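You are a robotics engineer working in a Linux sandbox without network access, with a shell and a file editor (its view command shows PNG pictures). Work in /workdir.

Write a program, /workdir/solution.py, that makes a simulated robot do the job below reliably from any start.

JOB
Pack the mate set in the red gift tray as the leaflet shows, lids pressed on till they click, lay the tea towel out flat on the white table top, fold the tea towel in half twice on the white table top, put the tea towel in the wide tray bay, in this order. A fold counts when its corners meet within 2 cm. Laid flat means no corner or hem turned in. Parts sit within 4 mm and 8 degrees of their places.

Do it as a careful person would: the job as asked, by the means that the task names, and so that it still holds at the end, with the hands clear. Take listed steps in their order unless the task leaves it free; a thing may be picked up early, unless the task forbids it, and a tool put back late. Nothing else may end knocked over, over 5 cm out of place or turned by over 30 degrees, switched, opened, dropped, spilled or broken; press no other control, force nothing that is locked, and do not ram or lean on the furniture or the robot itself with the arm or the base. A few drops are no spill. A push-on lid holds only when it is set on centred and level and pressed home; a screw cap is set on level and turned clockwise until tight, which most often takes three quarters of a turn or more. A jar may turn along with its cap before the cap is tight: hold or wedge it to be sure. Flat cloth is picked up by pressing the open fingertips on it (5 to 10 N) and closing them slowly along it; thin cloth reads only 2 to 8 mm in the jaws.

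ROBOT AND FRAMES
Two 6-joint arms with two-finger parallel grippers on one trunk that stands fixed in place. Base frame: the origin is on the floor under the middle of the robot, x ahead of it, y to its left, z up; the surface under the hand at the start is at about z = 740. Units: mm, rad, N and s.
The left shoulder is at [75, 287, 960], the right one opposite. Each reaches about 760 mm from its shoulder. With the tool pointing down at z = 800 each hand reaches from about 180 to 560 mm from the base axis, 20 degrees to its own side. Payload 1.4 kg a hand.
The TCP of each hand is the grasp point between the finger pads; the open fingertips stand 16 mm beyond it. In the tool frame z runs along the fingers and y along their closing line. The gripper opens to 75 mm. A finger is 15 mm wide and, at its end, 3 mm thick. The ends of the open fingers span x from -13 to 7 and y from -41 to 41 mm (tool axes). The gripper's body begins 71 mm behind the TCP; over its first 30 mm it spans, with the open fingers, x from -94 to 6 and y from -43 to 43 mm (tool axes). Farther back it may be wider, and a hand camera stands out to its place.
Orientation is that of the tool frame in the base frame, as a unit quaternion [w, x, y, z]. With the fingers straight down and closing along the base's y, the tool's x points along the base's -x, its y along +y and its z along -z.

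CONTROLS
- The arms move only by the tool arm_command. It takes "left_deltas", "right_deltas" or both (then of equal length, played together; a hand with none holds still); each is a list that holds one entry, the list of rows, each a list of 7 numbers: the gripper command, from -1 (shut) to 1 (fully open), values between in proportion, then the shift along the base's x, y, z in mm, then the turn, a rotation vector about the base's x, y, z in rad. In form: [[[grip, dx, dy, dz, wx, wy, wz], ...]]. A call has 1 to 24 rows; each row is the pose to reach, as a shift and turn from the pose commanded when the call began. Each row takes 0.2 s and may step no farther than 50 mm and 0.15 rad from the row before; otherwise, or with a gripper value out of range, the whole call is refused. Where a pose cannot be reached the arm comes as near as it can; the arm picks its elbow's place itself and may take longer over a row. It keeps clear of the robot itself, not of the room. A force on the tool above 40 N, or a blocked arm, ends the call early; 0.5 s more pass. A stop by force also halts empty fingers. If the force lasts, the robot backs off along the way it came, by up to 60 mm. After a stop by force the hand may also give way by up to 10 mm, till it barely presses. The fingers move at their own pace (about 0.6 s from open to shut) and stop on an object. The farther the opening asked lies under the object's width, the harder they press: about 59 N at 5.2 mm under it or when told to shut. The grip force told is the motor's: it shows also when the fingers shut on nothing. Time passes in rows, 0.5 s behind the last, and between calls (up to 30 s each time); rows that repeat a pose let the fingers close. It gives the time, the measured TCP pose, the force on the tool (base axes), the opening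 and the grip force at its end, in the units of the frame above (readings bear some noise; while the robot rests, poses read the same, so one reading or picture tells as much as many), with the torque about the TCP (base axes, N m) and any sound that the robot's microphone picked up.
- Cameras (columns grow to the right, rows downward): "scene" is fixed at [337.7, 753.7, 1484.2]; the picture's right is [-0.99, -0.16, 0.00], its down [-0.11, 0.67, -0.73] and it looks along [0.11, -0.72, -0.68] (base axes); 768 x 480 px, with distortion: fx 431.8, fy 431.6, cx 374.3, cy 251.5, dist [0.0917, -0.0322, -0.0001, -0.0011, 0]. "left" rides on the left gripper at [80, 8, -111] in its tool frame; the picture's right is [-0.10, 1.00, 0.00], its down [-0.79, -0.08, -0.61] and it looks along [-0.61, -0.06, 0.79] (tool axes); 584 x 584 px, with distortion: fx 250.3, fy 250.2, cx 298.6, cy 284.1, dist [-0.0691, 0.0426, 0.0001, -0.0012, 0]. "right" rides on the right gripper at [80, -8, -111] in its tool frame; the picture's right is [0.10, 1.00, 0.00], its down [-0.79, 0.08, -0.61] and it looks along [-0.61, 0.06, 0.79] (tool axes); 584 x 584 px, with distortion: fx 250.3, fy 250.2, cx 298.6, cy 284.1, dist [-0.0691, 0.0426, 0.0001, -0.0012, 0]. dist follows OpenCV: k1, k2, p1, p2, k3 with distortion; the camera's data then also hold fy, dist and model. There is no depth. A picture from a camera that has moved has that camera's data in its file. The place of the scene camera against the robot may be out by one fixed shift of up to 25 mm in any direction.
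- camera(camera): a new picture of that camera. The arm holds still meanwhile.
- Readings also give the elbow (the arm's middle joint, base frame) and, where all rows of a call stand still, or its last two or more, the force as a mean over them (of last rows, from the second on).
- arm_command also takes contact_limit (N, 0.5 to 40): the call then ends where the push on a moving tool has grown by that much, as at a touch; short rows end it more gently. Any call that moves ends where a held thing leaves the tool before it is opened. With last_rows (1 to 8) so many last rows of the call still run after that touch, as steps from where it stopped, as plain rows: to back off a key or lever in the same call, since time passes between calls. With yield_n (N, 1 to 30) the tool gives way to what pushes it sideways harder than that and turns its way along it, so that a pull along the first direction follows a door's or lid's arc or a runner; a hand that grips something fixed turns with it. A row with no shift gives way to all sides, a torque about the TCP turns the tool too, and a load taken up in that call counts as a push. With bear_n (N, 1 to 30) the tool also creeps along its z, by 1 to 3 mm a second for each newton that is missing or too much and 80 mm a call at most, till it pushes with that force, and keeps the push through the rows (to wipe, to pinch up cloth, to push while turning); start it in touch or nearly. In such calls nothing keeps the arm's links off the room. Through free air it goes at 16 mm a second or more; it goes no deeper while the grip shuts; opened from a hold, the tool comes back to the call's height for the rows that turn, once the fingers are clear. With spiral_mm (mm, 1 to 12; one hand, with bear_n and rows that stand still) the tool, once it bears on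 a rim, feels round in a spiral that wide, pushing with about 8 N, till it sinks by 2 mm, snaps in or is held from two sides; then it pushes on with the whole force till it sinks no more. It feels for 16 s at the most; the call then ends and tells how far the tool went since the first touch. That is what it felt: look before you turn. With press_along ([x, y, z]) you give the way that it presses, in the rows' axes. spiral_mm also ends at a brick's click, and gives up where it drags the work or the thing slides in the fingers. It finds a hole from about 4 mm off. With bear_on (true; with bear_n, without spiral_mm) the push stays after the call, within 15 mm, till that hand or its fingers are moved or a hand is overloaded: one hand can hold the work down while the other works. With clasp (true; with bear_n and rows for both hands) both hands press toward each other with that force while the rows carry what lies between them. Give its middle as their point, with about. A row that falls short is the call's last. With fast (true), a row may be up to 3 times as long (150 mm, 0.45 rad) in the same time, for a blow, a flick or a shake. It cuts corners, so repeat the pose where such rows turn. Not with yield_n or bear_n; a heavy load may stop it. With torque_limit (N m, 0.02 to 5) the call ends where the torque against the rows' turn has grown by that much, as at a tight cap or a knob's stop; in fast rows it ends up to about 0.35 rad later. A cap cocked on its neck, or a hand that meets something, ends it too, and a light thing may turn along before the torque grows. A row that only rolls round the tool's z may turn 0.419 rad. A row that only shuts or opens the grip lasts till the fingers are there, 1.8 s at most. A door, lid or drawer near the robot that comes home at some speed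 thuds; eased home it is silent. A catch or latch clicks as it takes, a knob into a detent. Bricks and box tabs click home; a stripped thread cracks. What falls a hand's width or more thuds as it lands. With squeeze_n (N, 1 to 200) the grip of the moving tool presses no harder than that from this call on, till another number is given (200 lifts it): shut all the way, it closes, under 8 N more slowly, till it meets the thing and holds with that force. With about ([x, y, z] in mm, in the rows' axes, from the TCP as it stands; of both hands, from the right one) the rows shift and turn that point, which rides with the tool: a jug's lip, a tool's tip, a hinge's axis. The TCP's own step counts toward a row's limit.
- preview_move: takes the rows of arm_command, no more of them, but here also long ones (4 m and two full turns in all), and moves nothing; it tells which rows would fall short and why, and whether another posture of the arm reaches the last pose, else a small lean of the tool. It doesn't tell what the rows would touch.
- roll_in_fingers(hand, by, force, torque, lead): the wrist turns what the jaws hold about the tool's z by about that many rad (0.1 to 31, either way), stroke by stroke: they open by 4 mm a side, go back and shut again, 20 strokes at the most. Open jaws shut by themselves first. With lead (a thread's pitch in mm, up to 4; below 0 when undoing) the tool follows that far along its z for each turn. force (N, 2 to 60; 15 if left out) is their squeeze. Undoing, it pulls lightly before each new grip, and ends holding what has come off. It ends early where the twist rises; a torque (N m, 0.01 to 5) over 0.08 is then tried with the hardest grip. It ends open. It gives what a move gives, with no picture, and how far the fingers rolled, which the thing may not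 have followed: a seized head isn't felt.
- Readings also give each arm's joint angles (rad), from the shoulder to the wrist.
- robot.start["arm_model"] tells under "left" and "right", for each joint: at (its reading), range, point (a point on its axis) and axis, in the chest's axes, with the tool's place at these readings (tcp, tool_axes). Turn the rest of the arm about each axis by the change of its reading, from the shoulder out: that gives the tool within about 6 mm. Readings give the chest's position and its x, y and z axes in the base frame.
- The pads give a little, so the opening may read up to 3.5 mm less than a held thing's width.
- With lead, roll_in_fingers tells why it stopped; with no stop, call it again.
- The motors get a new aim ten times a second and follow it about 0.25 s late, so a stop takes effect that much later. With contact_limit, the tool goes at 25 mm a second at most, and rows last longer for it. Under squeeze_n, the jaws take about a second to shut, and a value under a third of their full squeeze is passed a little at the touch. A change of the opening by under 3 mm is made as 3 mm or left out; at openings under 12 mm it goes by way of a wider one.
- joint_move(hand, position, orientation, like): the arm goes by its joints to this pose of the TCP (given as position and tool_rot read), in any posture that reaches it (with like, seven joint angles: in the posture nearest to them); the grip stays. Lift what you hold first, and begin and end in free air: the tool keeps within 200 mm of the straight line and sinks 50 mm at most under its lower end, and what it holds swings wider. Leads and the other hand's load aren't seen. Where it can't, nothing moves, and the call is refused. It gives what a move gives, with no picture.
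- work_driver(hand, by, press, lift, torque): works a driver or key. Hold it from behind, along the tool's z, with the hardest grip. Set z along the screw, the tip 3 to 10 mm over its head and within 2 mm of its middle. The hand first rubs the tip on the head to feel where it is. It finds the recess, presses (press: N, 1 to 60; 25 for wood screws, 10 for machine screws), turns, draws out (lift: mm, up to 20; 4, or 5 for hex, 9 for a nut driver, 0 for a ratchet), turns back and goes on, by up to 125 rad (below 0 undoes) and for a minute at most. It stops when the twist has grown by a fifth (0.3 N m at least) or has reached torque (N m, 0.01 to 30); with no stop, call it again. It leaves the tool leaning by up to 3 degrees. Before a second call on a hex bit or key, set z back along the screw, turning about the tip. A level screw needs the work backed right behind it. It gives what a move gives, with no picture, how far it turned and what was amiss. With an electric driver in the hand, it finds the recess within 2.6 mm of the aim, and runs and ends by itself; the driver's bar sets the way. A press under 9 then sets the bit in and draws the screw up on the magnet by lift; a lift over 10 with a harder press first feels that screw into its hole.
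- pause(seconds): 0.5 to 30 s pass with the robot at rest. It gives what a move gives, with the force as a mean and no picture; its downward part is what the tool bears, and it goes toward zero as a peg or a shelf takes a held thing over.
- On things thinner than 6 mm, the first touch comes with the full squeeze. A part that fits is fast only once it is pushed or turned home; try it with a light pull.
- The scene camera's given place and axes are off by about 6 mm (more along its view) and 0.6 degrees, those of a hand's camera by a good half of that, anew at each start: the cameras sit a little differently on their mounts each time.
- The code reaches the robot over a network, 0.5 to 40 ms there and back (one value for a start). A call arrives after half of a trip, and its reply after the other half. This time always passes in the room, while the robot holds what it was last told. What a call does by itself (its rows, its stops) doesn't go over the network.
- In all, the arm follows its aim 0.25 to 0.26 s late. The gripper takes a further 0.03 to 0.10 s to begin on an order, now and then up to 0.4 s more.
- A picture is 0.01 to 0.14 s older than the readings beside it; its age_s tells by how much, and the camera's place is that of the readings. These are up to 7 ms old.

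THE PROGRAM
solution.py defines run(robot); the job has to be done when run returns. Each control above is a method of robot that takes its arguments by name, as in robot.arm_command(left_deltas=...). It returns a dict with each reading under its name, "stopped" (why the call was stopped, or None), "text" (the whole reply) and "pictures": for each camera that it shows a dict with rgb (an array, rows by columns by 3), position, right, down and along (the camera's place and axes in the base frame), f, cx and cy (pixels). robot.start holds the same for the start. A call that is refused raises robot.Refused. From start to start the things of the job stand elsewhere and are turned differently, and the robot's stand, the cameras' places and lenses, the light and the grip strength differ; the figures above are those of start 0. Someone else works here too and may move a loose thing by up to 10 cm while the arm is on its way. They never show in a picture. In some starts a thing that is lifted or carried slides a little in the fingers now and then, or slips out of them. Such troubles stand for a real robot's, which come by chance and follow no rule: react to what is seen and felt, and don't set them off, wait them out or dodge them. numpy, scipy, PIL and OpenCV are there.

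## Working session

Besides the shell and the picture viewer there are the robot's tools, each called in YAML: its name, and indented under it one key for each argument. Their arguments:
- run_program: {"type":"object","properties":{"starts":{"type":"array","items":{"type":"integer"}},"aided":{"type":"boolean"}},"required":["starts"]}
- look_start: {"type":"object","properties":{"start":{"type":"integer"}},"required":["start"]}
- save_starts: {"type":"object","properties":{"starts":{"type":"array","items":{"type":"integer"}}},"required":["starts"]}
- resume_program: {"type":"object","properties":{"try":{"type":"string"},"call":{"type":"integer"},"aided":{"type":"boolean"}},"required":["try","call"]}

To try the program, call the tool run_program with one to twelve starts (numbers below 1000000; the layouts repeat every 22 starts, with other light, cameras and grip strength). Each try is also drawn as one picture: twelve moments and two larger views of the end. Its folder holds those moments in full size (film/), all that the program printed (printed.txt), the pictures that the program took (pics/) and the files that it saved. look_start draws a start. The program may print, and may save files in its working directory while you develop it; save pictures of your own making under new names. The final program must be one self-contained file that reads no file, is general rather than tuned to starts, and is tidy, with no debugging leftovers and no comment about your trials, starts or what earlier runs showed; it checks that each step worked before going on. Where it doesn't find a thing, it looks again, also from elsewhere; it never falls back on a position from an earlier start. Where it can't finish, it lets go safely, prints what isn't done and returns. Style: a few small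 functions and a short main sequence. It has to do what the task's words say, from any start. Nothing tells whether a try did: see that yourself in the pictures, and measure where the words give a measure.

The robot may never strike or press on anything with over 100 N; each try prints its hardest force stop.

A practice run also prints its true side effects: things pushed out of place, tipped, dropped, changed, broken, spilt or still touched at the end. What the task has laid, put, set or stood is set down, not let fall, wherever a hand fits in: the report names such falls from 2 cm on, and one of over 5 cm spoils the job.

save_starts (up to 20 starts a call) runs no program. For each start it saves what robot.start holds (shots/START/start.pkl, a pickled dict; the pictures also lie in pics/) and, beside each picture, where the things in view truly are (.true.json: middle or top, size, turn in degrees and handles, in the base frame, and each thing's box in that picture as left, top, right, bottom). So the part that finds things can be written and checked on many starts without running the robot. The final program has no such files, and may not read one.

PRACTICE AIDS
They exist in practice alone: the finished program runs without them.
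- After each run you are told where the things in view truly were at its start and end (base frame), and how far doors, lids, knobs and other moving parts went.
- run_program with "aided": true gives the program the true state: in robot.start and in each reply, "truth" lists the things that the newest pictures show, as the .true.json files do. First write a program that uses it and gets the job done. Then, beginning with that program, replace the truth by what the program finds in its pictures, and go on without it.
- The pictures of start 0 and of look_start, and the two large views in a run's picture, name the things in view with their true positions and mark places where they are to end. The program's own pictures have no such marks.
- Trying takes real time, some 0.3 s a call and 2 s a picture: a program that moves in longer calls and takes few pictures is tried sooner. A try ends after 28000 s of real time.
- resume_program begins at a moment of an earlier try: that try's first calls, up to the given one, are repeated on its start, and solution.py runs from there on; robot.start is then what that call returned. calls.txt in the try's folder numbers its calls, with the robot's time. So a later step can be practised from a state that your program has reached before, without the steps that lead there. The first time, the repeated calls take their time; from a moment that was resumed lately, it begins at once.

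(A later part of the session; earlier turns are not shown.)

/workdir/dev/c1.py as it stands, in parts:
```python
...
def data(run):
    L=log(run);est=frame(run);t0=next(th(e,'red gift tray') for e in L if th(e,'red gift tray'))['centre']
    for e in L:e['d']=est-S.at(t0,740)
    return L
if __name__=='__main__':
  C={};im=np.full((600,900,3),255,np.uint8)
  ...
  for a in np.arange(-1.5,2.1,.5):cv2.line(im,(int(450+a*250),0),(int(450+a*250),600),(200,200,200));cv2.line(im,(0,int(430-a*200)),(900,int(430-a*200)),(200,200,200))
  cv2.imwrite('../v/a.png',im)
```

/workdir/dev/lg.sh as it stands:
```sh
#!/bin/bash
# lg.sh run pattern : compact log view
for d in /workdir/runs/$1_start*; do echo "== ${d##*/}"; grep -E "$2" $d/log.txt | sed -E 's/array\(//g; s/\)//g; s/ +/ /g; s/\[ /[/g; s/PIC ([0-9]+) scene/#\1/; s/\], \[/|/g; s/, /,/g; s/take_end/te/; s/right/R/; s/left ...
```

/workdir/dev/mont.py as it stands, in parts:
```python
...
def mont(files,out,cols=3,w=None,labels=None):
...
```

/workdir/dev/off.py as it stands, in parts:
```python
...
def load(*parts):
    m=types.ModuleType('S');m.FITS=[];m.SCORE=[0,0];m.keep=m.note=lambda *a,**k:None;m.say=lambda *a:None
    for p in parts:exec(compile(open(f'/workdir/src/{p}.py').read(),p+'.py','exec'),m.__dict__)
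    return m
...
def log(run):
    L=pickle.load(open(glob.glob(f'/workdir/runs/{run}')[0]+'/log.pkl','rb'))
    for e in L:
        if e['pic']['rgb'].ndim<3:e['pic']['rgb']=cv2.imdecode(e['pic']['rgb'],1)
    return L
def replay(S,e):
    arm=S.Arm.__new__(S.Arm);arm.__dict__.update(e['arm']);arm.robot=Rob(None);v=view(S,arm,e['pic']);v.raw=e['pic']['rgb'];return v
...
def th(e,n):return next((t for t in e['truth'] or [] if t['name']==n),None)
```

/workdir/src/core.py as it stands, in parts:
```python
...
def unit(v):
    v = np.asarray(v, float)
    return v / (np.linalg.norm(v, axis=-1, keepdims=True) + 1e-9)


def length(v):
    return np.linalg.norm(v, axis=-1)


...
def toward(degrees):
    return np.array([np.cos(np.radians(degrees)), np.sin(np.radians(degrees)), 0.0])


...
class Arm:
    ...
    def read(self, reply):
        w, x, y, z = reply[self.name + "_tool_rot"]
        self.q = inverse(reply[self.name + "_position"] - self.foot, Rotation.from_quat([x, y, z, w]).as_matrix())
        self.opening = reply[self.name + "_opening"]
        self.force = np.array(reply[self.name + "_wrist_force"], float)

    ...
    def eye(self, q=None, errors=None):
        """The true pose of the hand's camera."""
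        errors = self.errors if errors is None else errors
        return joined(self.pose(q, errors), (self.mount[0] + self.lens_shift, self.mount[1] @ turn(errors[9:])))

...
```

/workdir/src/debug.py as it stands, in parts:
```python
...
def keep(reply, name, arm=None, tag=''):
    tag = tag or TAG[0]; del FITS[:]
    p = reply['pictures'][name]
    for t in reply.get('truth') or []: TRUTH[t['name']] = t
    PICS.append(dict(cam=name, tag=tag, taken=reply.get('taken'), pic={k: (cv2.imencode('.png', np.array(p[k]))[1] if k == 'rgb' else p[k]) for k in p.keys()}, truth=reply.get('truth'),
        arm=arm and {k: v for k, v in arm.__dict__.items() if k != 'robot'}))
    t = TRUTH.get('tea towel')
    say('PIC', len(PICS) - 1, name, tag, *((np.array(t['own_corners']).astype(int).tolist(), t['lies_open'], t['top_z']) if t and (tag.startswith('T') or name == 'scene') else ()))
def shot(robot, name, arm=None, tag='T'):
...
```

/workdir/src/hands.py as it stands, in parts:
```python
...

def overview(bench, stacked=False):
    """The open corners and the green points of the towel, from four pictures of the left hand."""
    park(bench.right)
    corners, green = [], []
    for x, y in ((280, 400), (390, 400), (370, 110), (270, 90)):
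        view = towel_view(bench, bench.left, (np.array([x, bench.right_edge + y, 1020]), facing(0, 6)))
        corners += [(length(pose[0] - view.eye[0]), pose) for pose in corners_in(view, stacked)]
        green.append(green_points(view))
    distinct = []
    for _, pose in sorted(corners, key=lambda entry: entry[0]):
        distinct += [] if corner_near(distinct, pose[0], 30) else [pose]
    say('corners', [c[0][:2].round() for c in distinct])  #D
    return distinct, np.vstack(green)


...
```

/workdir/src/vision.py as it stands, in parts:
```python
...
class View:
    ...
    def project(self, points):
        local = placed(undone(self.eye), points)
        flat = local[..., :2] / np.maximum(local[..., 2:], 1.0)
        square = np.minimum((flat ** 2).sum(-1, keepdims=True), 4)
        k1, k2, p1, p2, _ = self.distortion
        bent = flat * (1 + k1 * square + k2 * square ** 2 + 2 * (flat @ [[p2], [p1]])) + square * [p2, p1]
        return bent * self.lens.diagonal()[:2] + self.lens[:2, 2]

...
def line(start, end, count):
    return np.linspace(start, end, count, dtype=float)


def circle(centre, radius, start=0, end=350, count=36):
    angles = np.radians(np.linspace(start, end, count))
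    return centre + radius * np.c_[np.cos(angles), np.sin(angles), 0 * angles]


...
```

run_program:
  starts: [0,1,2,3,5,7,8,10]
  aided: true

```text
start 0: the program ran to its end; ended at 521 s after 265 calls; force stops 0; side effects: none; picture: runs/017_start0/film.png
truly, at the start (base frame, mm): green yerba tin middle [650.0, -295.0, 789.0], turned -90.0 degrees; pink sugar tin middle [650.0, -375.0, 789.0], turned -90.0 degrees; orange coffee tin middle [650.0, -215.0, 789.0], turned -90.0 degrees; wooden mate cup middle [675.0, -500.0, 785.0], turned 43.0 degrees; steel drinking straw middle [567.0, -509.0, 770.0], turned -90.0 degrees; green tin lid middle [568.0, -215.0, 754.0], turned -90.0 degrees; pink tin lid middle [568.0, -295.0, 754.0], turned -90.0 degrees; orange tin lid middle [568.0, -375.0, 754.0], turned -90.0 degrees; tea towel middle [382.0, 142.0, 766.0], its own corners [[357.0, 121.0, 741.0], [512.0, 183.0, 741.0], [450.0, 93.0, 749.0], [258.0, 61.0, 741.0]], 17% lying open; white table top top [570.0, -90.0, 740.0], turned -90.0 degrees; wide tray bay top [360.0, -301.0, 745.0], turned -90.0 degrees; red gift tray middle [360.0, -390.0, 757.0], turned -90.0 degrees; mate set board middle [610.0, -390.0, 758.0], turned -90.0 degrees
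truly, at the end (base frame, mm): green yerba tin middle [650.0, -295.0, 789.0], turned -90.0 degrees; pink sugar tin middle [650.0, -375.0, 789.0], turned -90.0 degrees; orange coffee tin middle [650.0, -215.0, 789.0], turned -90.0 degrees; wooden mate cup middle [675.0, -500.0, 785.0], turned 43.0 degrees; steel drinking straw middle [567.0, -509.0, 770.0], turned -90.0 degrees; green tin lid middle [568.0, -215.0, 754.0], turned -90.0 degrees; pink tin lid middle [568.0, -295.0, 754.0], turned -90.0 degrees; orange tin lid middle [568.0, -375.0, 754.0], turned -90.0 degrees; tea towel middle [375.0, 115.0, 743.0], its own corners [[564.0, -106.0, 741.0], [493.0, 351.0, 741.0], [223.0, 330.0, 741.0], [218.0, -113.0, 741.0]], 92% lying open; white table top top [570.0, -90.0, 740.0], turned -90.0 degrees; wide tray bay top [360.0, -301.0, 745.0], turned -90.0 degrees; red gift tray middle [360.0, -390.0, 757.0], turned -90.0 degrees
ne('flat')
  File "solution.py", line 883, in spread
    raise Trouble("the towel does not lie flat")
<run_path>.Trouble: the towel does not lie flat

start 1: the program ran to its end; ended at 58 s after 34 calls; force stops 0; side effects: mate towel is still touched; picture: runs/017_start1/film.png
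truly, at the start (base frame, mm): green yerba tin middle [655.0, -244.0, 787.0], turned -5.0 degrees; pink sugar tin middle [600.0, -325.0, 789.0], turned -90.0 degrees; orange coffee tin middle [634.0, -424.0, 789.0], turned -105.0 degrees; wooden mate cup middle [594.0, -520.0, 785.0], turned 111.0 degrees; steel drinking straw middle [517.0, -459.0, 770.0], turned -90.0 degrees; green tin lid middle [518.0, -165.0, 754.0], turned -90.0 degrees; pink tin lid middle [518.0, -245.0, 754.0], turned -90.0 degrees; orange tin lid middle [518.0, -325.0, 754.0], turned -90.0 degrees; tea towel middle [335.0, 210.0, 766.0], its own corners [[324.0, 186.0, 741.0], [463.0, 234.0, 741.0], [404.0, 150.0, 759.0], [213.0, 160.0, 741.0]], 16% lying open; white table top top [520.0, -40.0, 740.0], turned -90.0 degrees; wide tray bay top [310.0, -251.0, 745.0], turned -90.0 degrees; red gift tray middle [310.0, -340.0, 757.0], turned -90.0 degrees; mate set board middle [560.0, -340.0, 758.0], turned -90.0 degrees
truly, at the end (base frame, mm): green yerba tin middle [655.0, -244.0, 787.0], turned -5.0 degrees; pink sugar tin middle [600.0, -325.0, 789.0], turned -90.0 degrees; orange coffee tin middle [634.0, -424.0, 789.0], turned -105.0 degrees; wooden mate cup middle [594.0, -520.0, 785.0], turned 111.0 degrees; steel drinking straw middle [517.0, -459.0, 770.0], turned -90.0 degrees; green tin lid middle [518.0, -165.0, 754.0], turned -90.0 degrees; pink tin lid middle [518.0, -245.0, 754.0], turned -90.0 degrees; orange tin lid middle [518.0, -325.0, 754.0], turned -90.0 degrees; tea towel middle [328.0, 206.0, 762.0], its own corners [[323.0, 186.0, 741.0], [461.0, 233.0, 741.0], [397.0, 151.0, 741.0], [195.0, 164.0, 741.0]], 17% lying open; white table top top [520.0,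 -40.0, 740.0], turned -90.0 degrees; wide tray bay top [310.0, -251.0, 745.0], turned -90.0 degrees
 in leaned
    raise Trouble(f"the {self.name} hand cannot reach {np.round(point)}")
<run_path>.Trouble: the right hand cannot reach [208. 153. 805.]

start 2: the program ran to its end; ended at 410 s after 239 calls; force stops 0; side effects: none; picture: runs/017_start2/film.png
truly, at the start (base frame, mm): green yerba tin middle [600.0, -245.0, 789.0], turned -90.0 degrees; pink sugar tin middle [617.0, -336.0, 789.0], turned -146.0 degrees; orange coffee tin middle [602.0, -134.0, 789.0], turned 124.0 degrees; wooden mate cup middle [633.0, -499.0, 785.0], turned -156.0 degrees; steel drinking straw middle [518.0, -459.0, 770.0], turned -90.0 degrees; green tin lid middle [518.0, -165.0, 754.0], turned -90.0 degrees; pink tin lid middle [518.0, -245.0, 754.0], turned -90.0 degrees; orange tin lid middle [518.0, -325.0, 754.0], turned -90.0 degrees; tea towel middle [377.0, 155.0, 764.0], its own corners [[360.0, 144.0, 741.0], [520.0, 132.0, 741.0], [421.0, 77.0, 741.0], [236.0, 141.0, 741.0]], 18% lying open; white table top top [520.0, -40.0, 740.0], turned -90.0 degrees; wide tray bay top [310.0, -251.0, 745.0], turned -90.0 degrees; red gift tray middle [310.0, -340.0, 757.0], turned -90.0 degrees; mate set board middle [560.0, -340.0, 758.0], turned -90.0 degrees; mate set leaflet middle [736.0, 167.0, 873.0], turned -82.0 degrees
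truly, at the end (base frame, mm): green yerba tin middle [600.0, -245.0, 789.0], turned -90.0 degrees; pink sugar tin middle [617.0, -336.0, 789.0], turned -146.0 degrees; orange coffee tin middle [603.0, -134.0, 789.0], turned 122.0 degrees; wooden mate cup middle [633.0, -499.0, 785.0], turned -156.0 degrees; steel drinking straw middle [518.0, -459.0, 770.0], turned -90.0 degrees; green tin lid middle [518.0, -165.0, 754.0], turned -90.0 degrees; pink tin lid middle [518.0, -245.0, 754.0], turned -90.0 degrees; orange tin lid middle [518.0, -325.0, 754.0], turned -90.0 degrees; tea towel middle [353.0, 120.0, 756.0], its own corners [[434.0, 142.0, 754.0], [385.0, 171.0, 757.0], [419.0, 348.0, 749.0], [317.0, 24.0, 741.0]], 23% lying open; white table top top [520.0, -40.0, 740.0], turned -90.0 degrees; wide tray bay top [309.0, -252.0, 745.0], turned -90.0 degrees; red gift tray middle [310.0, -341.0, 757.0], turned -90.0 degrees; mate set board middle [560.0, -340.0, 758.0], turned -90.0 degrees

start 3: the program ran to its end; ended at 386 s after 228 calls; force stops 0; side effects: none; picture: runs/017_start3/film.png
truly, at the start (base frame, mm): green yerba tin middle [656.0, -364.0, 787.0], turned 65.0 degrees; pink sugar tin middle [577.0, -576.0, 789.0], turned 74.0 degrees; orange coffee tin middle [618.0, -161.0, 787.0], turned 132.0 degrees; wooden mate cup middle [600.0, -465.0, 785.0], turned -90.0 degrees; steel drinking straw middle [517.0, -510.0, 770.0], turned -90.0 degrees; green tin lid middle [518.0, -215.0, 754.0], turned -90.0 degrees; pink tin lid middle [518.0, -295.0, 754.0], turned -90.0 degrees; orange tin lid middle [518.0, -375.0, 754.0], turned -90.0 degrees; tea towel middle [360.0, 95.0, 769.0], its own corners [[335.0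, 73.0, 741.0], [496.0, 90.0, 741.0], [413.0, 27.0, 782.0], [222.0, 47.0, 741.0]], 17% lying open; white table top top [520.0, -90.0, 740.0], turned -90.0 degrees; wide tray bay top [310.0, -301.0, 745.0], turned -90.0 degrees; red gift tray middle [310.0, -390.0, 757.0], turned -90.0 degrees; mate set board middle [560.0, -390.0, 758.0], turned -90.0 degrees
truly, at the end (base frame, mm): green yerba tin middle [656.0, -364.0, 787.0], turned 65.0 degrees; pink sugar tin middle [577.0, -576.0, 789.0], turned 74.0 degrees; orange coffee tin middle [619.0, -160.0, 787.0], turned 127.0 degrees; wooden mate cup middle [600.0, -465.0, 785.0], turned -90.0 degrees; steel drinking straw middle [517.0, -510.0, 770.0], turned -90.0 degrees; green tin lid middle [518.0, -215.0, 754.0], turned -90.0 degrees; pink tin lid middle [518.0, -295.0, 754.0], turned -90.0 degrees; orange tin lid middle [518.0, -375.0, 754.0], turned -90.0 degrees; tea towel middle [335.0, 65.0, 756.0], its own corners [[443.0, 142.0, 750.0], [352.0, 127.0, 766.0], [377.0, 205.0, 741.0], [367.0, 10.0, 741.0]], 24% lying open; white table top top [520.0, -90.0, 740.0], turned -90.0 degrees; wide tray bay top [310.0, -301.0, 745.0], turned -90.0 degrees; red gift tray middle [310.0, -390.0, 757.0], turned -90.0 degrees; mate set board middle [560.0, -390.0, 758.0], turned -90.0 degrees

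start 5: the program ran to its end; ended at 54 s after 35 calls; force stops 0; side effects: mate towel is still touched; picture: runs/017_start5/film.png
truly, at the start (base frame, mm): green yerba tin middle [632.0, -253.0, 789.0], turned -157.0 degrees; pink sugar tin middle [595.0, -361.0, 789.0], turned -1.0 degrees; orange coffee tin middle [600.0, -169.0, 789.0], turned -90.0 degrees; wooden mate cup middle [570.0, -456.0, 785.0], turned -109.0 degrees; steel drinking straw middle [516.0, -464.0, 770.0], turned -90.0 degrees; green tin lid middle [518.0, -169.0, 754.0], turned -90.0 degrees; pink tin lid middle [517.0, -249.0, 754.0], turned -90.0 degrees; orange tin lid middle [517.0, -329.0, 754.0], turned -90.0 degrees; tea towel middle [332.0, 164.0, 763.0], its own corners [[307.0, 150.0, 741.0], [471.0, 162.0, 741.0], [387.0, 92.0, 770.0], [204.0, 137.0, 741.0]], 18% lying open; white table top top [520.0, -40.0, 740.0], turned -90.0 degrees; wide tray bay top [310.0, -251.0, 745.0], turned -90.0 degrees; red gift tray middle [310.0, -340.0, 757.0], turned -90.0 degrees; mate set board middle [559.0, -344.0, 758.0], turned -90.0 degrees
truly, at the end (base frame, mm): green yerba tin middle [632.0, -253.0, 789.0], turned -157.0 degrees; pink sugar tin middle [595.0, -361.0, 789.0], turned -1.0 degrees; orange coffee tin middle [600.0, -169.0, 789.0], turned -90.0 degrees; wooden mate cup middle [570.0, -456.0, 785.0], turned -109.0 degrees; steel drinking straw middle [516.0, -464.0, 770.0], turned -90.0 degrees; green tin lid middle [518.0, -169.0, 754.0], turned -90.0 degrees; pink tin lid middle [517.0, -249.0, 754.0], turned -90.0 degrees; orange tin lid middle [517.0, -329.0, 754.0], turned -90.0 degrees; tea towel middle [321.0, 159.0, 760.0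], its own corners [[307.0, 153.0, 741.0], [471.0, 162.0, 741.0], [372.0, 81.0, 741.0], [197.0, 124.0, 741.0]], 19% lying open; white table top top [520.0, -40.0, 740.0], turned -90.0 degrees; wide tray bay top [310.0, -251.0, 745.0], turned -90.0 degrees
 in leaned
    raise Trouble(f"the {self.name} hand cannot reach {np.round(point)}")
<run_path>.Trouble: the right hand cannot reach [204. 142. 811.]

start 7: the program ran to its end; ended at 499 s after 270 calls; force stops 0; side effects: none; picture: runs/017_start7/film.png
truly, at the start (base frame, mm): green yerba tin middle [653.0, -193.0, 787.0], turned 25.0 degrees; pink sugar tin middle [600.0, -275.0, 789.0], turned -90.0 degrees; orange coffee tin middle [618.0, -63.0, 787.0], turned 147.0 degrees; wooden mate cup middle [575.0, -405.0, 785.0], turned 17.0 degrees; steel drinking straw middle [517.0, -410.0, 770.0], turned -90.0 degrees; green tin lid middle [518.0, -115.0, 754.0], turned -90.0 degrees; pink tin lid middle [518.0, -195.0, 754.0], turned -90.0 degrees; orange tin lid middle [518.0, -275.0, 754.0], turned -90.0 degrees; tea towel middle [388.0, 191.0, 763.0], its own corners [[368.0, 174.0, 741.0], [525.0, 175.0, 741.0], [434.0, 114.0, 749.0], [222.0, 211.0, 742.0]], 19% lying open; white table top top [520.0, 10.0, 740.0], turned -90.0 degrees; wide tray bay top [310.0, -201.0, 745.0], turned -90.0 degrees; red gift tray middle [310.0, -290.0, 757.0], turned -90.0 degrees; mate set board middle [560.0, -290.0, 758.0], turned -90.0 degrees
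truly, at the end (base frame, mm): green yerba tin middle [653.0, -193.0, 787.0], turned 25.0 degrees; pink sugar tin middle [600.0, -275.0, 789.0], turned -90.0 degrees; orange coffee tin middle [612.0, -83.0, 789.0], turned 178.0 degrees; wooden mate cup middle [575.0, -405.0, 785.0], turned 16.0 degrees; steel drinking straw middle [517.0, -410.0, 770.0], turned -90.0 degrees; green tin lid middle [518.0, -115.0, 754.0], turned -90.0 degrees; pink tin lid middle [518.0, -195.0, 754.0], turned -90.0 degrees; orange tin lid middle [518.0, -275.0, 754.0], turned -90.0 degrees; tea towel middle [420.0, 218.0, 742.0], its own corners [[562.0, 12.0, 741.0], [582.0, 433.0, 741.0], [282.0, 450.0, 741.0], [286.0, -18.0, 741.0]], 94% lying open; white table top top [520.0, 10.0, 740.0], turned -90.0 degrees; yellow t-shirt middle [783.0, 479.0, 772.0], its own corners (two of the hem, then the upper outer ends) [[704.0, 475.0, 741.0], [776.0, 483.0, 741.0], [832.0, 381.0, 741.0], [728.0, 556.0, 741.0]], the middle of its top edge [867.0, 457.0, 745.0], 21% lying open; mate set leaflet middle [781.0, 109.0, 873.0], turned -87.0 degrees; mate set board middle [560.0, -290.0, 758.0], turned -90.0 degrees; red gift tray middle [309.0, -291.0, 757.0], turned -90.0 degrees
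ne('flat')
  File "solution.py", line 883, in spread
    raise Trouble("the towel does not lie flat")
<run_path>.Trouble: the towel does not lie flat

start 8: the program ran to its end; ended at 471 s after 274 calls; force stops 0; side effects: none; picture: runs/017_start8/film.png
truly, at the start (base frame, mm): green yerba tin middle [600.0, -295.0, 789.0], turned -90.0 degrees; pink sugar tin middle [652.0, -375.0, 787.0], turned 88.0 degrees; orange coffee tin middle [633.0, -177.0, 789.0], turned 21.0 degrees; wooden mate cup middle [585.0, -514.0, 785.0], turned 179.0 degrees; steel drinking straw middle [517.0, -509.0, 770.0], turned -90.0 degrees; green tin lid middle [511.0, -178.0, 754.0], turned 0.0 degrees; pink tin lid middle [518.0, -295.0, 754.0], turned -90.0 degrees; orange tin lid middle [518.0, -375.0, 754.0], turned -90.0 degrees; tea towel middle [377.0, 111.0, 766.0], its own corners [[368.0, 85.0, 741.0], [513.0, 118.0, 741.0], [435.0, 43.0, 762.0], [239.0, 62.0, 741.0]], 17% lying open; white table top top [520.0, -90.0, 740.0], turned -90.0 degrees; wide tray bay top [310.0, -301.0, 745.0], turned -90.0 degrees; red gift tray middle [310.0, -390.0, 757.0], turned -90.0 degrees; mate set board middle [560.0, -390.0, 758.0], turned -90.0 degrees
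truly, at the end (base frame, mm): green yerba tin middle [600.0, -295.0, 789.0], turned -90.0 degrees; pink sugar tin middle [652.0, -375.0, 787.0], turned 88.0 degrees; orange coffee tin middle [629.0, -180.0, 789.0], turned 32.0 degrees; wooden mate cup middle [585.0, -514.0, 785.0], turned 179.0 degrees; steel drinking straw middle [517.0, -510.0, 770.0], turned -90.0 degrees; green tin lid middle [511.0, -178.0, 754.0], turned 0.0 degrees; pink tin lid middle [518.0, -295.0, 754.0], turned -90.0 degrees; tea towel middle [403.0, 131.0, 741.0], its own corners [[582.0, -106.0, 741.0], [585.0, 365.0, 743.0], [229.0, 370.0, 741.0], [235.0, -94.0, 766.0]], 100% lying open; white table top top [520.0, -90.0, 740.0], turned -90.0 degrees; wide tray bay top [310.0, -301.0, 745.0], turned -90.0 degrees; yellow t-shirt middle [783.0, 379.0, 772.0], its own corners (two of the hem, then the upper outer ends) [[704.0, 375.0, 741.0], [776.0, 383.0, 741.0], [832.0, 281.0, 741.0], [728.0, 456.0, 741.0]], the middle of its top edge [867.0, 357.0, 745.0], 21% lying open; mate set leaflet middle [788.0, -5.0, 873.0], turned -90.0 degrees; mate set board middle [560.0, -390.0, 758.0], turned -90.0 degrees; red gift tray middle [310.0, -390.0, 757.0], turned -90.0 degrees
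ne('flat')
  File "solution.py", line 883, in spread
    raise Trouble("the towel does not lie flat")
<run_path>.Trouble: the towel does not lie flat

start 10: the program ran to its end; ended at 499 s after 282 calls; force stops 0; side effects: none; picture: runs/017_start10/film.png
truly, at the start (base frame, mm): green yerba tin middle [600.0, -295.0, 789.0], turned -90.0 degrees; pink sugar tin middle [632.0, -442.0, 789.0], turned 76.0 degrees; orange coffee tin middle [624.0, -193.0, 789.0], turned 11.0 degrees; wooden mate cup middle [653.0, -540.0, 783.0], turned -80.0 degrees; steel drinking straw middle [517.0, -509.0, 770.0], turned -90.0 degrees; green tin lid middle [518.0, -215.0, 754.0], turned -90.0 degrees; pink tin lid middle [518.0, -295.0, 754.0], turned -90.0 degrees; orange tin lid middle [518.0, -375.0, 754.0], turned -90.0 degrees; tea towel middle [400.0, 82.0, 764.0], its own corners [[393.0, 62.0, 741.0], [519.0, 151.0, 741.0], [489.0, 43.0, 741.0], [286.0, 1.0, 741.0]], 18% lying open; white table top top [520.0, -90.0, 740.0], turned -90.0 degrees; wide tray bay top [310.0, -301.0, 745.0], turned -90.0 degrees; red gift tray middle [310.0, -390.0, 757.0], turned -90.0 degrees; mate set leaflet middle [693.0, 92.0, 873.0], turned -104.0 degrees; mate set board middle [560.0, -390.0, 758.0], turned -90.0 degrees
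truly, at the end (base frame, mm): green yerba tin middle [600.0, -295.0, 789.0], turned -90.0 degrees; pink sugar tin middle [632.0, -442.0, 789.0], turned 76.0 degrees; orange coffee tin middle [624.0, -193.0, 789.0], turned 11.0 degrees; steel drinking straw middle [517.0, -509.0, 770.0], turned -90.0 degrees; green tin lid middle [518.0, -215.0, 754.0], turned -90.0 degrees; pink tin lid middle [518.0, -295.0, 754.0], turned -90.0 degrees; orange tin lid middle [518.0, -375.0, 754.0], turned -90.0 degrees; tea towel middle [463.0, 101.0, 746.0], its own corners [[574.0, 149.0, 741.0], [229.0, 262.0, 742.0], [583.0, 298.0, 741.0], [524.0, -114.0, 741.0]], 57% lying open; white table top top [520.0, -90.0, 740.0], turned -90.0 degrees; wide tray bay top [310.0, -301.0, 745.0], turned -90.0 degrees; yellow t-shirt middle [783.0, 380.0, 772.0], its own corners (two of the hem, then the upper outer ends) [[704.0, 375.0, 741.0], [776.0, 383.0, 741.0], [835.0, 283.0, 744.0], [728.0, 456.0, 741.0]], the middle of its top edge [867.0, 357.0, 745.0], 20% lying open; mate set leaflet middle [721.0, 103.0, 873.0], turned -98.0 degrees; mate set board middle [560.0, -390.0, 758.0], turned -90.0 degrees; red gift tray middle [310.0, -390.0, 757.0], turned -90.0 degrees
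ne('flat')
  File "solution.py", line 883, in spread
    raise Trouble("the towel does not lie flat")
<run_path>.Trouble: the towel does not lie flat
```

```bash
cd /workdir; dev/lg.sh 017 "^(take_end|held|corners|flat m|MID|dots)|scene" | cut -c1-330
```

```text
== 017_start0
corners [];te R False [268.9 90.] -57 -57 50;held [3.4];te L False [485. 161.1] -57 -57 50;held [3.7]
#14 lay [[447,108,741|213,368,741|369,161,741|234,-101,741]] 0.42 784.0
  corners [[463.,110.]];te R False [248.3 -68.9] 1 1 50;held [5.1];te L False [232.5 313.8] 1 1 50;held [3.4]
#21 lay [[450,103,741|229,352,741|374,164,741|176,-87,752]] 0.43 785.0
  corners [[471.,99.]];te R False [229.6 -66.9] 2 2 50;held [2.0];te L False [200.2 300.1] 2 2 50;held [2.7]
#28 lay [[511,40,741|263,344,741|400,164,742|276,-108,741]] 0.52 775.0
  corners [[523.,38.]];te R True [494.9 58.7] 46 46 40;held [2.0];te L False [220.5 287.1] 45 45 50;held [3.7]
#35 lay [[531,-87,741|574,301,741|432,391,741|239,-36,743]] 0.71 777.0
  corners [[245.,-27.|435.,403.|561.,311.]];te R True [254.6 -2.2] -17 -17 40;held [1.7];te L False [414. 346.9] -23 -23 50;held [2.0]
#42 lay [[567,-83,741|494,374,741|208,305,741|229,-101,741]] 0.92 766.0
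  corners [[230.,-117.|506.,378.|577.,-86.]];te R True [571.6 -51.7] 5 5 40;held [1.7];te L True [512.5 338.5] 6 6 40;held [0.0];te L True [518.8 331.4] 2 2 45;held [2.0]
#50 lay [[542,-101,741|554,293,744|253,351,741|247,-106,741]] 0.86 770.0
  corners [[252.,-106.|554.,-134.]];te R True [252.3 -75.6] 9 9 40;held [1.7];te L False [247.7 300.3] 8 8 50;held [3.1]
#57 lay [[564,-106,741|494,351,741|230,315,741|228,-102,742]] 0.9 775.0; four = spread(b; scene('flat';
== 017_start1
corners [];te R False [197.6 170.5] -63 -43 50;held [2.4]; four = spread(b; scene('flat';
== 017_start10
corners [];te R False [295.6 3.3] -54 -54 50;held [3.1];te L False [455. 121.5] -54 -54 50;held [3.7]
#14 lay [[452,70,741|221,362,765|428,164,741|240,-101,749]] 0.39 781.0
  corners [[411.,153.]];te R False [225.9 -126.2] -3 -3 50;held [3.1];te L False [209.2 302.8] -3 -3 50;held [3.0]
#21 lay [[453,103,741|217,375,745|337,181,743|233,-113,756]] 0.38 802.0
  corners [[455.,93.]];te R False [185.4 -74.3] -2 -2 50;held [1.9];te L False [211.3 346.] -2 -2 50;held [2.2]
#28 lay [[467,115,741|324,413,743|464,296,742|272,-99,741]] 0.44 788.0
  corners [[455.,296.|474.,119.]];te R False [249.2 -60.8] -29 -29 50;held [3.8];te L True [434.1 267.2] -30 -30 40;held [0.0];te L True [428.7 263.1] -29 -29 45;held [2.9]
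#36 lay [[536,171,741|233,293,746|582,284,748|586,-89,767]] 0.49 791.0
  corners [[571.,329.]];te R False [574.8 -84.9] 3 3 50;held [2.7];te L True [577.2 281.1] 0 0 40;held [2.3]
#43 lay [[546,162,741|228,280,743|574,275,757|545,-102,752]] 0.53 779.0
  corners [[566.,313.]];te R False [559.7 -88.5] 1 1 50;held [3.5];te L True [566.7 277.6] -1 -1 40;held [1.8]
#50 lay [[554,166,741|226,264,742|574,275,755|552,-102,741]] 0.53 778.0
  corners [[568.,310.]];te R False [563.6 -87.8] 2 2 50;held [2.9];te L True [571.3 265.5] -1 -1 40;held [2.3]
#57 lay [[568,155,741|229,263,741|578,275,757|530,-111,741]] 0.54 777.0; four = spread(b; scene('flat';
== 017_start2
corners [];te R False [232.7 136.4] -77 -47 50;held [8.0];te L False [459.2 146.8] -77 -77 50;held [2.4]
#14 lay [[541,32,741|274,368,743|215,226,741|249,-41,754]] 0.61 788.0
  corners [[529.,31.]];te R True [511.5 58.1] 27 27 40;held [1.8];te L False [298.7 381.7] 26 26 50;held [2.2]
#21 lay [[566,-49,741|587,357,741|290,420,741|258,-36,764]] 0.87 775.0
  corners [[287.,419.|553.,-99.|523.,-80.]];te R False [272. -10.5] -8 -8 50;held [2.6];te L True [285.1 377.3] -8 -8 40;held [0.0];te L True [286.1 371.5] -8 -8 45;held [2.8]
#29 lay [[546,-104,741|557,368,741|223,359,745|225,-40,771]] 0.94 771.0
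  corners [[223.,404.|564.,365.|534.,-101.]];te R True [539.2 -70.9] -6 -6 40;held [1.6];te L False [531.7 318.1] -3 -3 50;held [2.0]
#36 lay [[572,-50,745|609,360,741|271,432,741|222,-32,747]] 0.94 770.0
  corners [[217.,-40.|259.,431.|562.,-78.|600.,382.]];flat misses [13.5 2.5 -4.9 18.1 -0.4 1.8]
#41 flat [[579,-76,741|614,390,741|265,430,741|227,-34,747]] 0.98 758.0;dots 3 [6.4 8. 0. ] 4.2;dots 4 [0.4 -12.3 0. ] 2.1;MID [[399.5,-32.7,742. |433.4,388.4,742. ]];held [2.0,2.2]
#46 fold1 hang [[493,-61,789|484,408,781|487,416,776|478,-21,772]] 0.15 951.0
  corners [[266.,408.|437.,396.|428.,-68.]]
#51 fold1 [[439,-68,741|446,400,742|440,415,742|404,-20,741]] 0.49 770.0;dots 9 [8.3 9.8 1. ] 7.7;held [2.0];MID2 R 30 40 4 [410.5 176.5] 2.0
#54 fold2 hang [[423,237,780|402,212,784|441,385,741|312,43,741]] 0.19 1007.0
  corners []
#60 fold2 [[434,142,754|385,171,757|419,348,749|317,24,741]] 0.23 794.0;
== 017_start3
corners [];te R False [218.1 68.5] -65 -55 50;held [2.6];te L False [430. 113.8] -65 -65 50;held [2.4]
#14 lay [[540,-18,741|315,297,741|275,178,741|253,-85,759]] 0.64 783.0
  corners [[542.,-12.]];te R True [521.6 14.7] 23 23 40;held [1.9];te L False [308.9 330.6] 22 22 50;held [3.8]
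#21 lay [[564,-101,741|566,269,741|283,367,741|240,-91,764]] 0.89 773.0
  corners [[232.,-92.|281.,371.]];te R True [236.1 -66.8] -5 -5 40;held [1.9];te L True [275.9 330.6] -5 -5 40;held [0.0];te L True [277.3 323.9] -4 -4 45;held [2.4]
#29 lay [[573,-134,747|548,316,741|215,300,742|237,-99,755]] 0.95 769.0
  corners [[226.,-124.|566.,342.|571.,-129.]];te R True [569.6 -98.] -1 -1 40;held [1.9];te L True [565.3 294.2] -3 -3 40;held [1.7]
#36 lay [[564,-103,741|539,300,752|217,343,741|221,-120,752]] 0.97 773.0
  corners [[213.,-123.|213.,351.|559.,-129.|561.,337.]];flat misses [13.5 0.8 1.6 15.9 3.3 5.4]
#41 flat [[565,-124,741|544,313,741|217,343,741|221,-120,752]] 0.98 753.0;dots 6 [-6.7 2.2 0. ] 3.7;dots 4 [-2.6 -11.2 0. ] 2.3;MID [[380.8,-105.7,742. |389. ,324.3,742. ]];held [1.9,1.9]
#46 fold1 hang [[468,-125,774|498,323,803|507,354,800|461,-103,786]] 0.16 949.0
  corners [[276.,339.|456.,-129.|457.,337.]]
#51 fold1 [[458,-133,741|435,316,741|427,351,741|436,-108,741]] 0.5 764.0;dots 10 [-1.7 8.4 1. ] 6.2;held [2.2];MID2 R 60 40 4 [394.8 113.3] 2.2
#54 fold2 hang [[460,179,799|379,154,796|399,227,741|365,17,741]] 0.14 1024.0
  corners []
#60 fold2 [[443,142,750|352,127,766|377,205,741|367,10,741]] 0.24 796.0;
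== 017_start5
corners [[406.,99.]];te R False [193.7 156.1] -88 -38 50;held [2.2]; four = spread(b; scene('flat';
== 017_start7
corners [];te R False [249.2 208.2] -80 -50 50;held [2.4];te L False [477.5 186.8] -80 -80 50;held [1.9]
#14 lay [[516,67,741|321,401,742|236,230,741|216,8,761]] 0.61 779.0
  corners [[508.,79.]];te R True [495.3 105.3] 24 24 40;held [1.9];te L False [283.1 431.1] 23 23 50;held [2.4]
#21 lay [[549,22,741|585,377,741|319,465,741|227,11,750]] 0.88 778.0
  corners [[221.,25.]];te R True [228.8 52.3] -6 -6 40;held [1.9];te L False [299.8 426.2] -6 -6 50;held [3.2]
#28 lay [[574,-2,741|495,405,741|205,415,741|231,-3,741]] 0.91 765.0
  corners [[218.,-12.|563.,12.]];te R True [564.2 42.] 2 2 40;held [2.4];te L False [487.8 426.4] 2 2 50;held [2.2]
#35 lay [[544,7,741|614,391,743|318,478,741|206,26,741]] 0.92 775.0
  corners [[210.,40.|556.,-5.|608.,462.]];te R True [560.9 24.6] -8 -8 40;held [1.6];te L True [609.8 412.7] -12 -12 40;held [3.0]
#42 lay [[530,8,741|555,393,750|268,451,741|241,-11,741]] 0.87 778.0
  corners [[242.,1.|568.,448.|548.,-16.]];te R False [533.9 24.5] -2 -2 50;held [3.5];te L True [564.8 411.9] -4 -4 40;held [1.9]
#49 lay [[542,15,754|542,409,761|235,442,744|272,-11,741]] 0.92 778.0
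  corners [[214.,463.|563.,453.|565.,-14.]];te R False [544.3 27.3] 0 0 50;held [3.5];te L False [538.9 409.] 0 0 50;held [2.2]
#56 lay [[553,13,753|585,390,741|284,447,741|288,-20,741]] 0.88 770.0; four = spread(b; scene('flat';
== 017_start8
corners [];te R False [236.3 87.6] -68 -48 50;held [2.9];te L False [461.2 111.7] -68 -68 50;held [2.6]
#14 lay [[509,76,741|228,386,759|451,160,742|240,-109,741]] 0.45 776.0
  corners [[502.,79.]];te R True [475. 99.4] 39 39 40;held [1.3];te L False [203.5 355.1] 39 39 50;held [3.2]
#21 lay [[568,-105,741|562,289,778|441,292,741|246,-70,767]] 0.73 787.0
  corners [[569.,-120.]];te R True [572.7 -91.] -11 -11 40;held [1.6];te L False [601.3 292.6] -11 -11 50;held [2.6]
#28 lay [[575,-88,744|575,310,741|270,385,741|233,-80,766]] 0.92 782.0
  corners [[252.,390.|584.,359.|562.,-113.]];te R True [561.7 -83.3] -5 -5 40;held [1.6];te L True [595.3 312.7] -9 -9 40;held [2.2]
#35 lay [[574,-87,744|569,320,742|246,371,741|232,-96,765]] 0.92 767.0
  corners [[229.,381.|564.,368.|564.,-108.]];te R True [560.2 -78.3] -2 -2 40;held [1.3];te L True [572.4 320.4] -3 -3 40;held [2.2]
#42 lay [[575,-100,741|571,318,742|243,369,741|236,-98,765]] 0.94 772.0
  corners [[223.,379.|564.,375.|574.,-100.]];te R True [569.8 -70.8] 0 0 40;held [1.6];te L True [570.4 329.6] -2 -2 40;held [2.6]
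#49 lay [[572,-86,745|578,324,743|238,364,741|238,-103,765]] 0.94 765.0
  corners [[217.,376.|568.,380.|579.,-94.]];te R True [573.5 -65.5] 2 2 40;held [1.3];te L True [567.5 336.5] -1 -1 40;held [1.6]
#56 lay [[566,-101,741|586,321,741|237,366,741|226,-101,766]] 0.95 766.0; four = spread(b; scene('flat';
```

```bash
cd /workdir/dev; cat > top.py <<'E'
"""top.py cols run[:first-last] ... : each overview rectified to one top view (x up, y left), with the following pinches"""
from c1 import *
import re
S=load('core','vision','tray','towel')
def rect(vs,sc=2.2,y0=520,y1=-200,x0=660,x1=130):
    xs,ys=np.arange(x0,x1,-sc),np.arange(y0,y1,-sc);g=np.stack([*np.meshgrid(xs,ys,indexing='ij'),np.full((len(xs),len(ys)),743.)],-1)
    out=np.full(g.shape,90,np.uint8);best=np.full(g.shape[:2],1e9)
    for v in vs:
        uv=v.project(g).astype(np.float32);ok=cv2.remap(v.free,uv[...,0],uv[...,1],cv2.INTER_NEAREST)>0;d=np.where(ok,S.length(g-v.eye[0]),2e9)
        im=cv2.remap(v.raw[...,::-1].copy(),uv[...,0],uv[...,1],cv2.INTER_LINEAR);out[d<best]=im[d<best];best=np.minimum(best,d)
    return out,lambda p:(int((y0-p[1])/sc),int((x0-p[0])/sc))
if __name__=='__main__':
  ims=[];labs=[]
  for a in sys.argv[2:]:
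    run,_,sel=a.partition(':');L=data(run);T=open(f'/workdir/runs/{run}/log.txt').read().split('\n');lo,hi=map(int,sel.split('-')) if sel else(0,999);i=0
    while i<len(L):
        if 'overview' not in L[i]['tag'] or not lo<=i<=hi:i+=1;continue
        j=i
        while j<len(L) and j<i+4 and L[j]['tag']==L[i]['tag']:j+=1
        im,px=rect([replay(S,e) for e in L[i:j]]);t=th(L[j-1],'tea towel')
        for c in(t['own_corners'] if t else[]):cv2.circle(im,px(c+L[i]['d']),2,(0,0,255),-1)
        k=next(k for k,l in enumerate(T) if l.startswith(f'PIC {j-1} '))
        for l in T[k+1:]:
            if 'overview' in l and l.startswith('PIC'):break
            if m:=re.match(r'take_end (\w+) (\w+) \[(.*)\] (\S+) (\S+) (\S+)',l):
                p=np.array(m[3].split(),float);u=S.toward(float(m[5])+90)*float(m[6])/2;cv2.line(im,px(p-u),px(p+u),(255,0,0) if m[1]=='left' else(200,0,200),2)
            if l.startswith('corners'):
                for c in re.findall(r'array\(\[(.*?)\]',l):cv2.circle(im,px(np.array(c.split(','),float)),5,(0,140,255),1)
        ims.append(im);labs.append(f"{run[9:]}:{i} {t and t['lies_open']}");i=j
  mont(ims,'../v/a.png',int(sys.argv[1]),None,labs)
E
python3 top.py 6 017_start0:12-99 017_start10:12-99 017_start7:12-99 017_start8:12-99 017_start2:12-99 017_start3:12-99
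```

```text
(no output)
```

View /workdir/v/a.png

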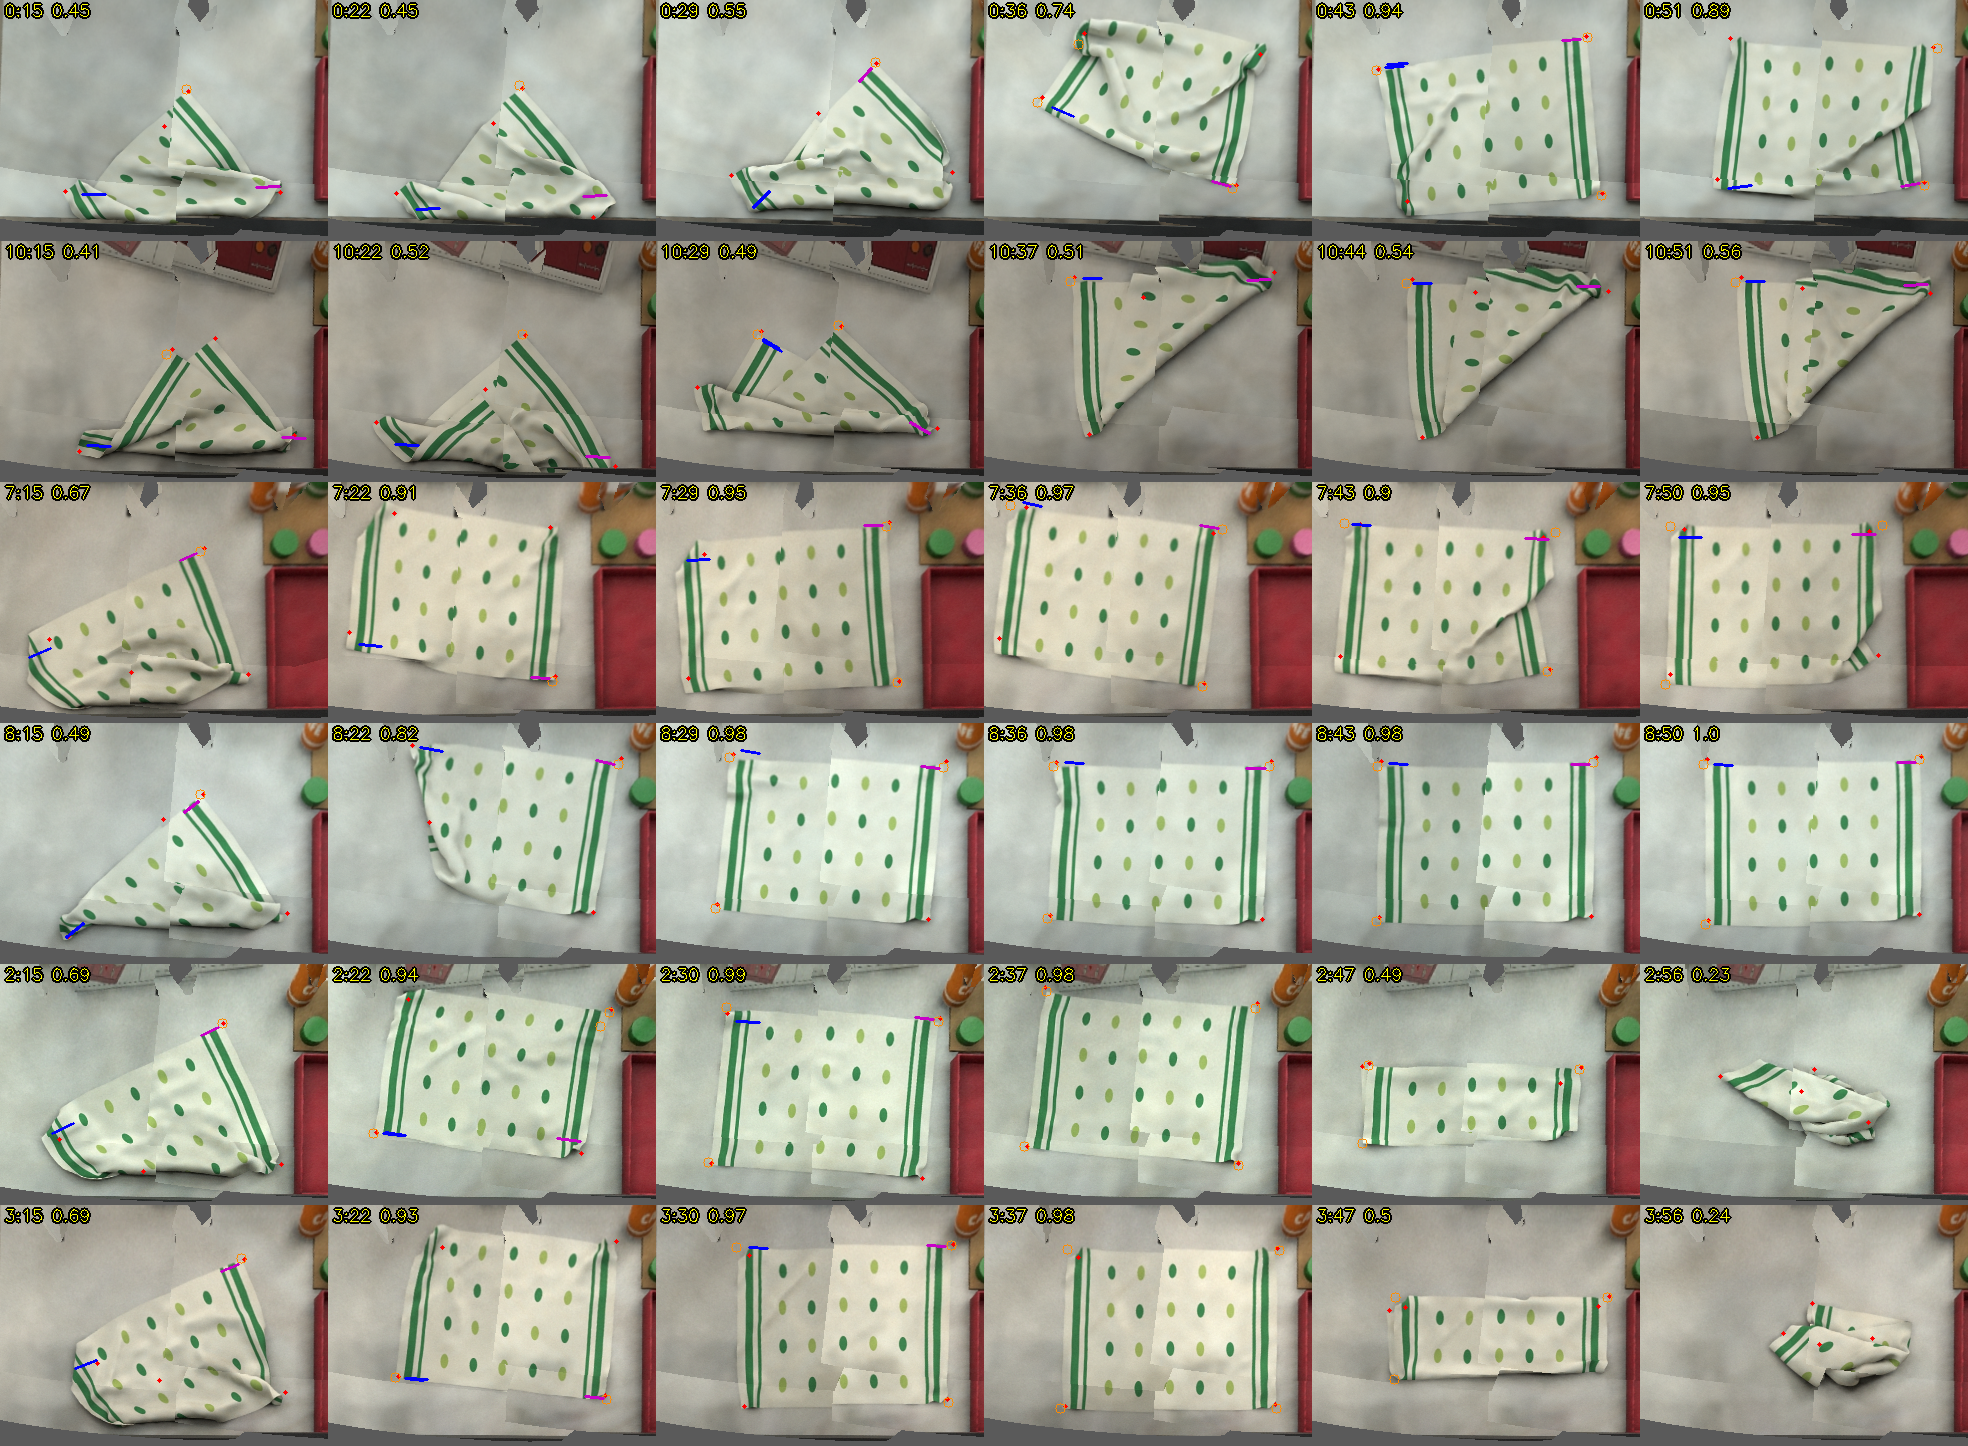

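```bash
cd /workdir/dev; cat > zc.py <<'E'
"""zc.py cols run:pic:corner ... : zoom on a true corner"""
from c1 import *
S=load('core','vision','tray','towel')
ims=[];labs=[];C={}
for a in sys.argv[2:]:
    run,i,k=a.split(':');L=C.setdefault(run,data(run));e=L[int(i)];v=replay(S,e);t=np.array(th(e,'tea towel')['own_corners'])+e['d']
    p=t[int(k)]+S.unit(t.mean(0)-t[int(k)])*20;uv=v.project(p);r=55*250/S.length(p-v.eye[0])
    im=cv2.resize(cv2.getRectSubPix(v.raw[...,::-1].copy(),(int(2*r),int(2*r)),tuple(map(float,uv))),(300,300),interpolation=cv2.INTER_CUBIC)
    ims.append(cv2.normalize(im,None,0,255,cv2.NORM_MINMAX));labs.append(f"{run[9:]}:{i} z{t[int(k)][2]:.0f}")
mont(ims,'../v/a.png',int(sys.argv[1]),None,labs)
E
python3 zc.py 6 017_start8:25:3 017_start8:39:3 017_start8:53:3 017_start8:20:3 017_start2:26:3 017_start2:33:3 017_start2:43:3 017_start7:23:1 017_start7:24:0 017_start7:33:0 017_start7:34:1 017_start7:47:0 017_start7:48:1 017_start7:29:2 017_start3:35:1 017_start3:38:1 017_start2:35:1 017_start0:55:2
```

```text
(no output)
```

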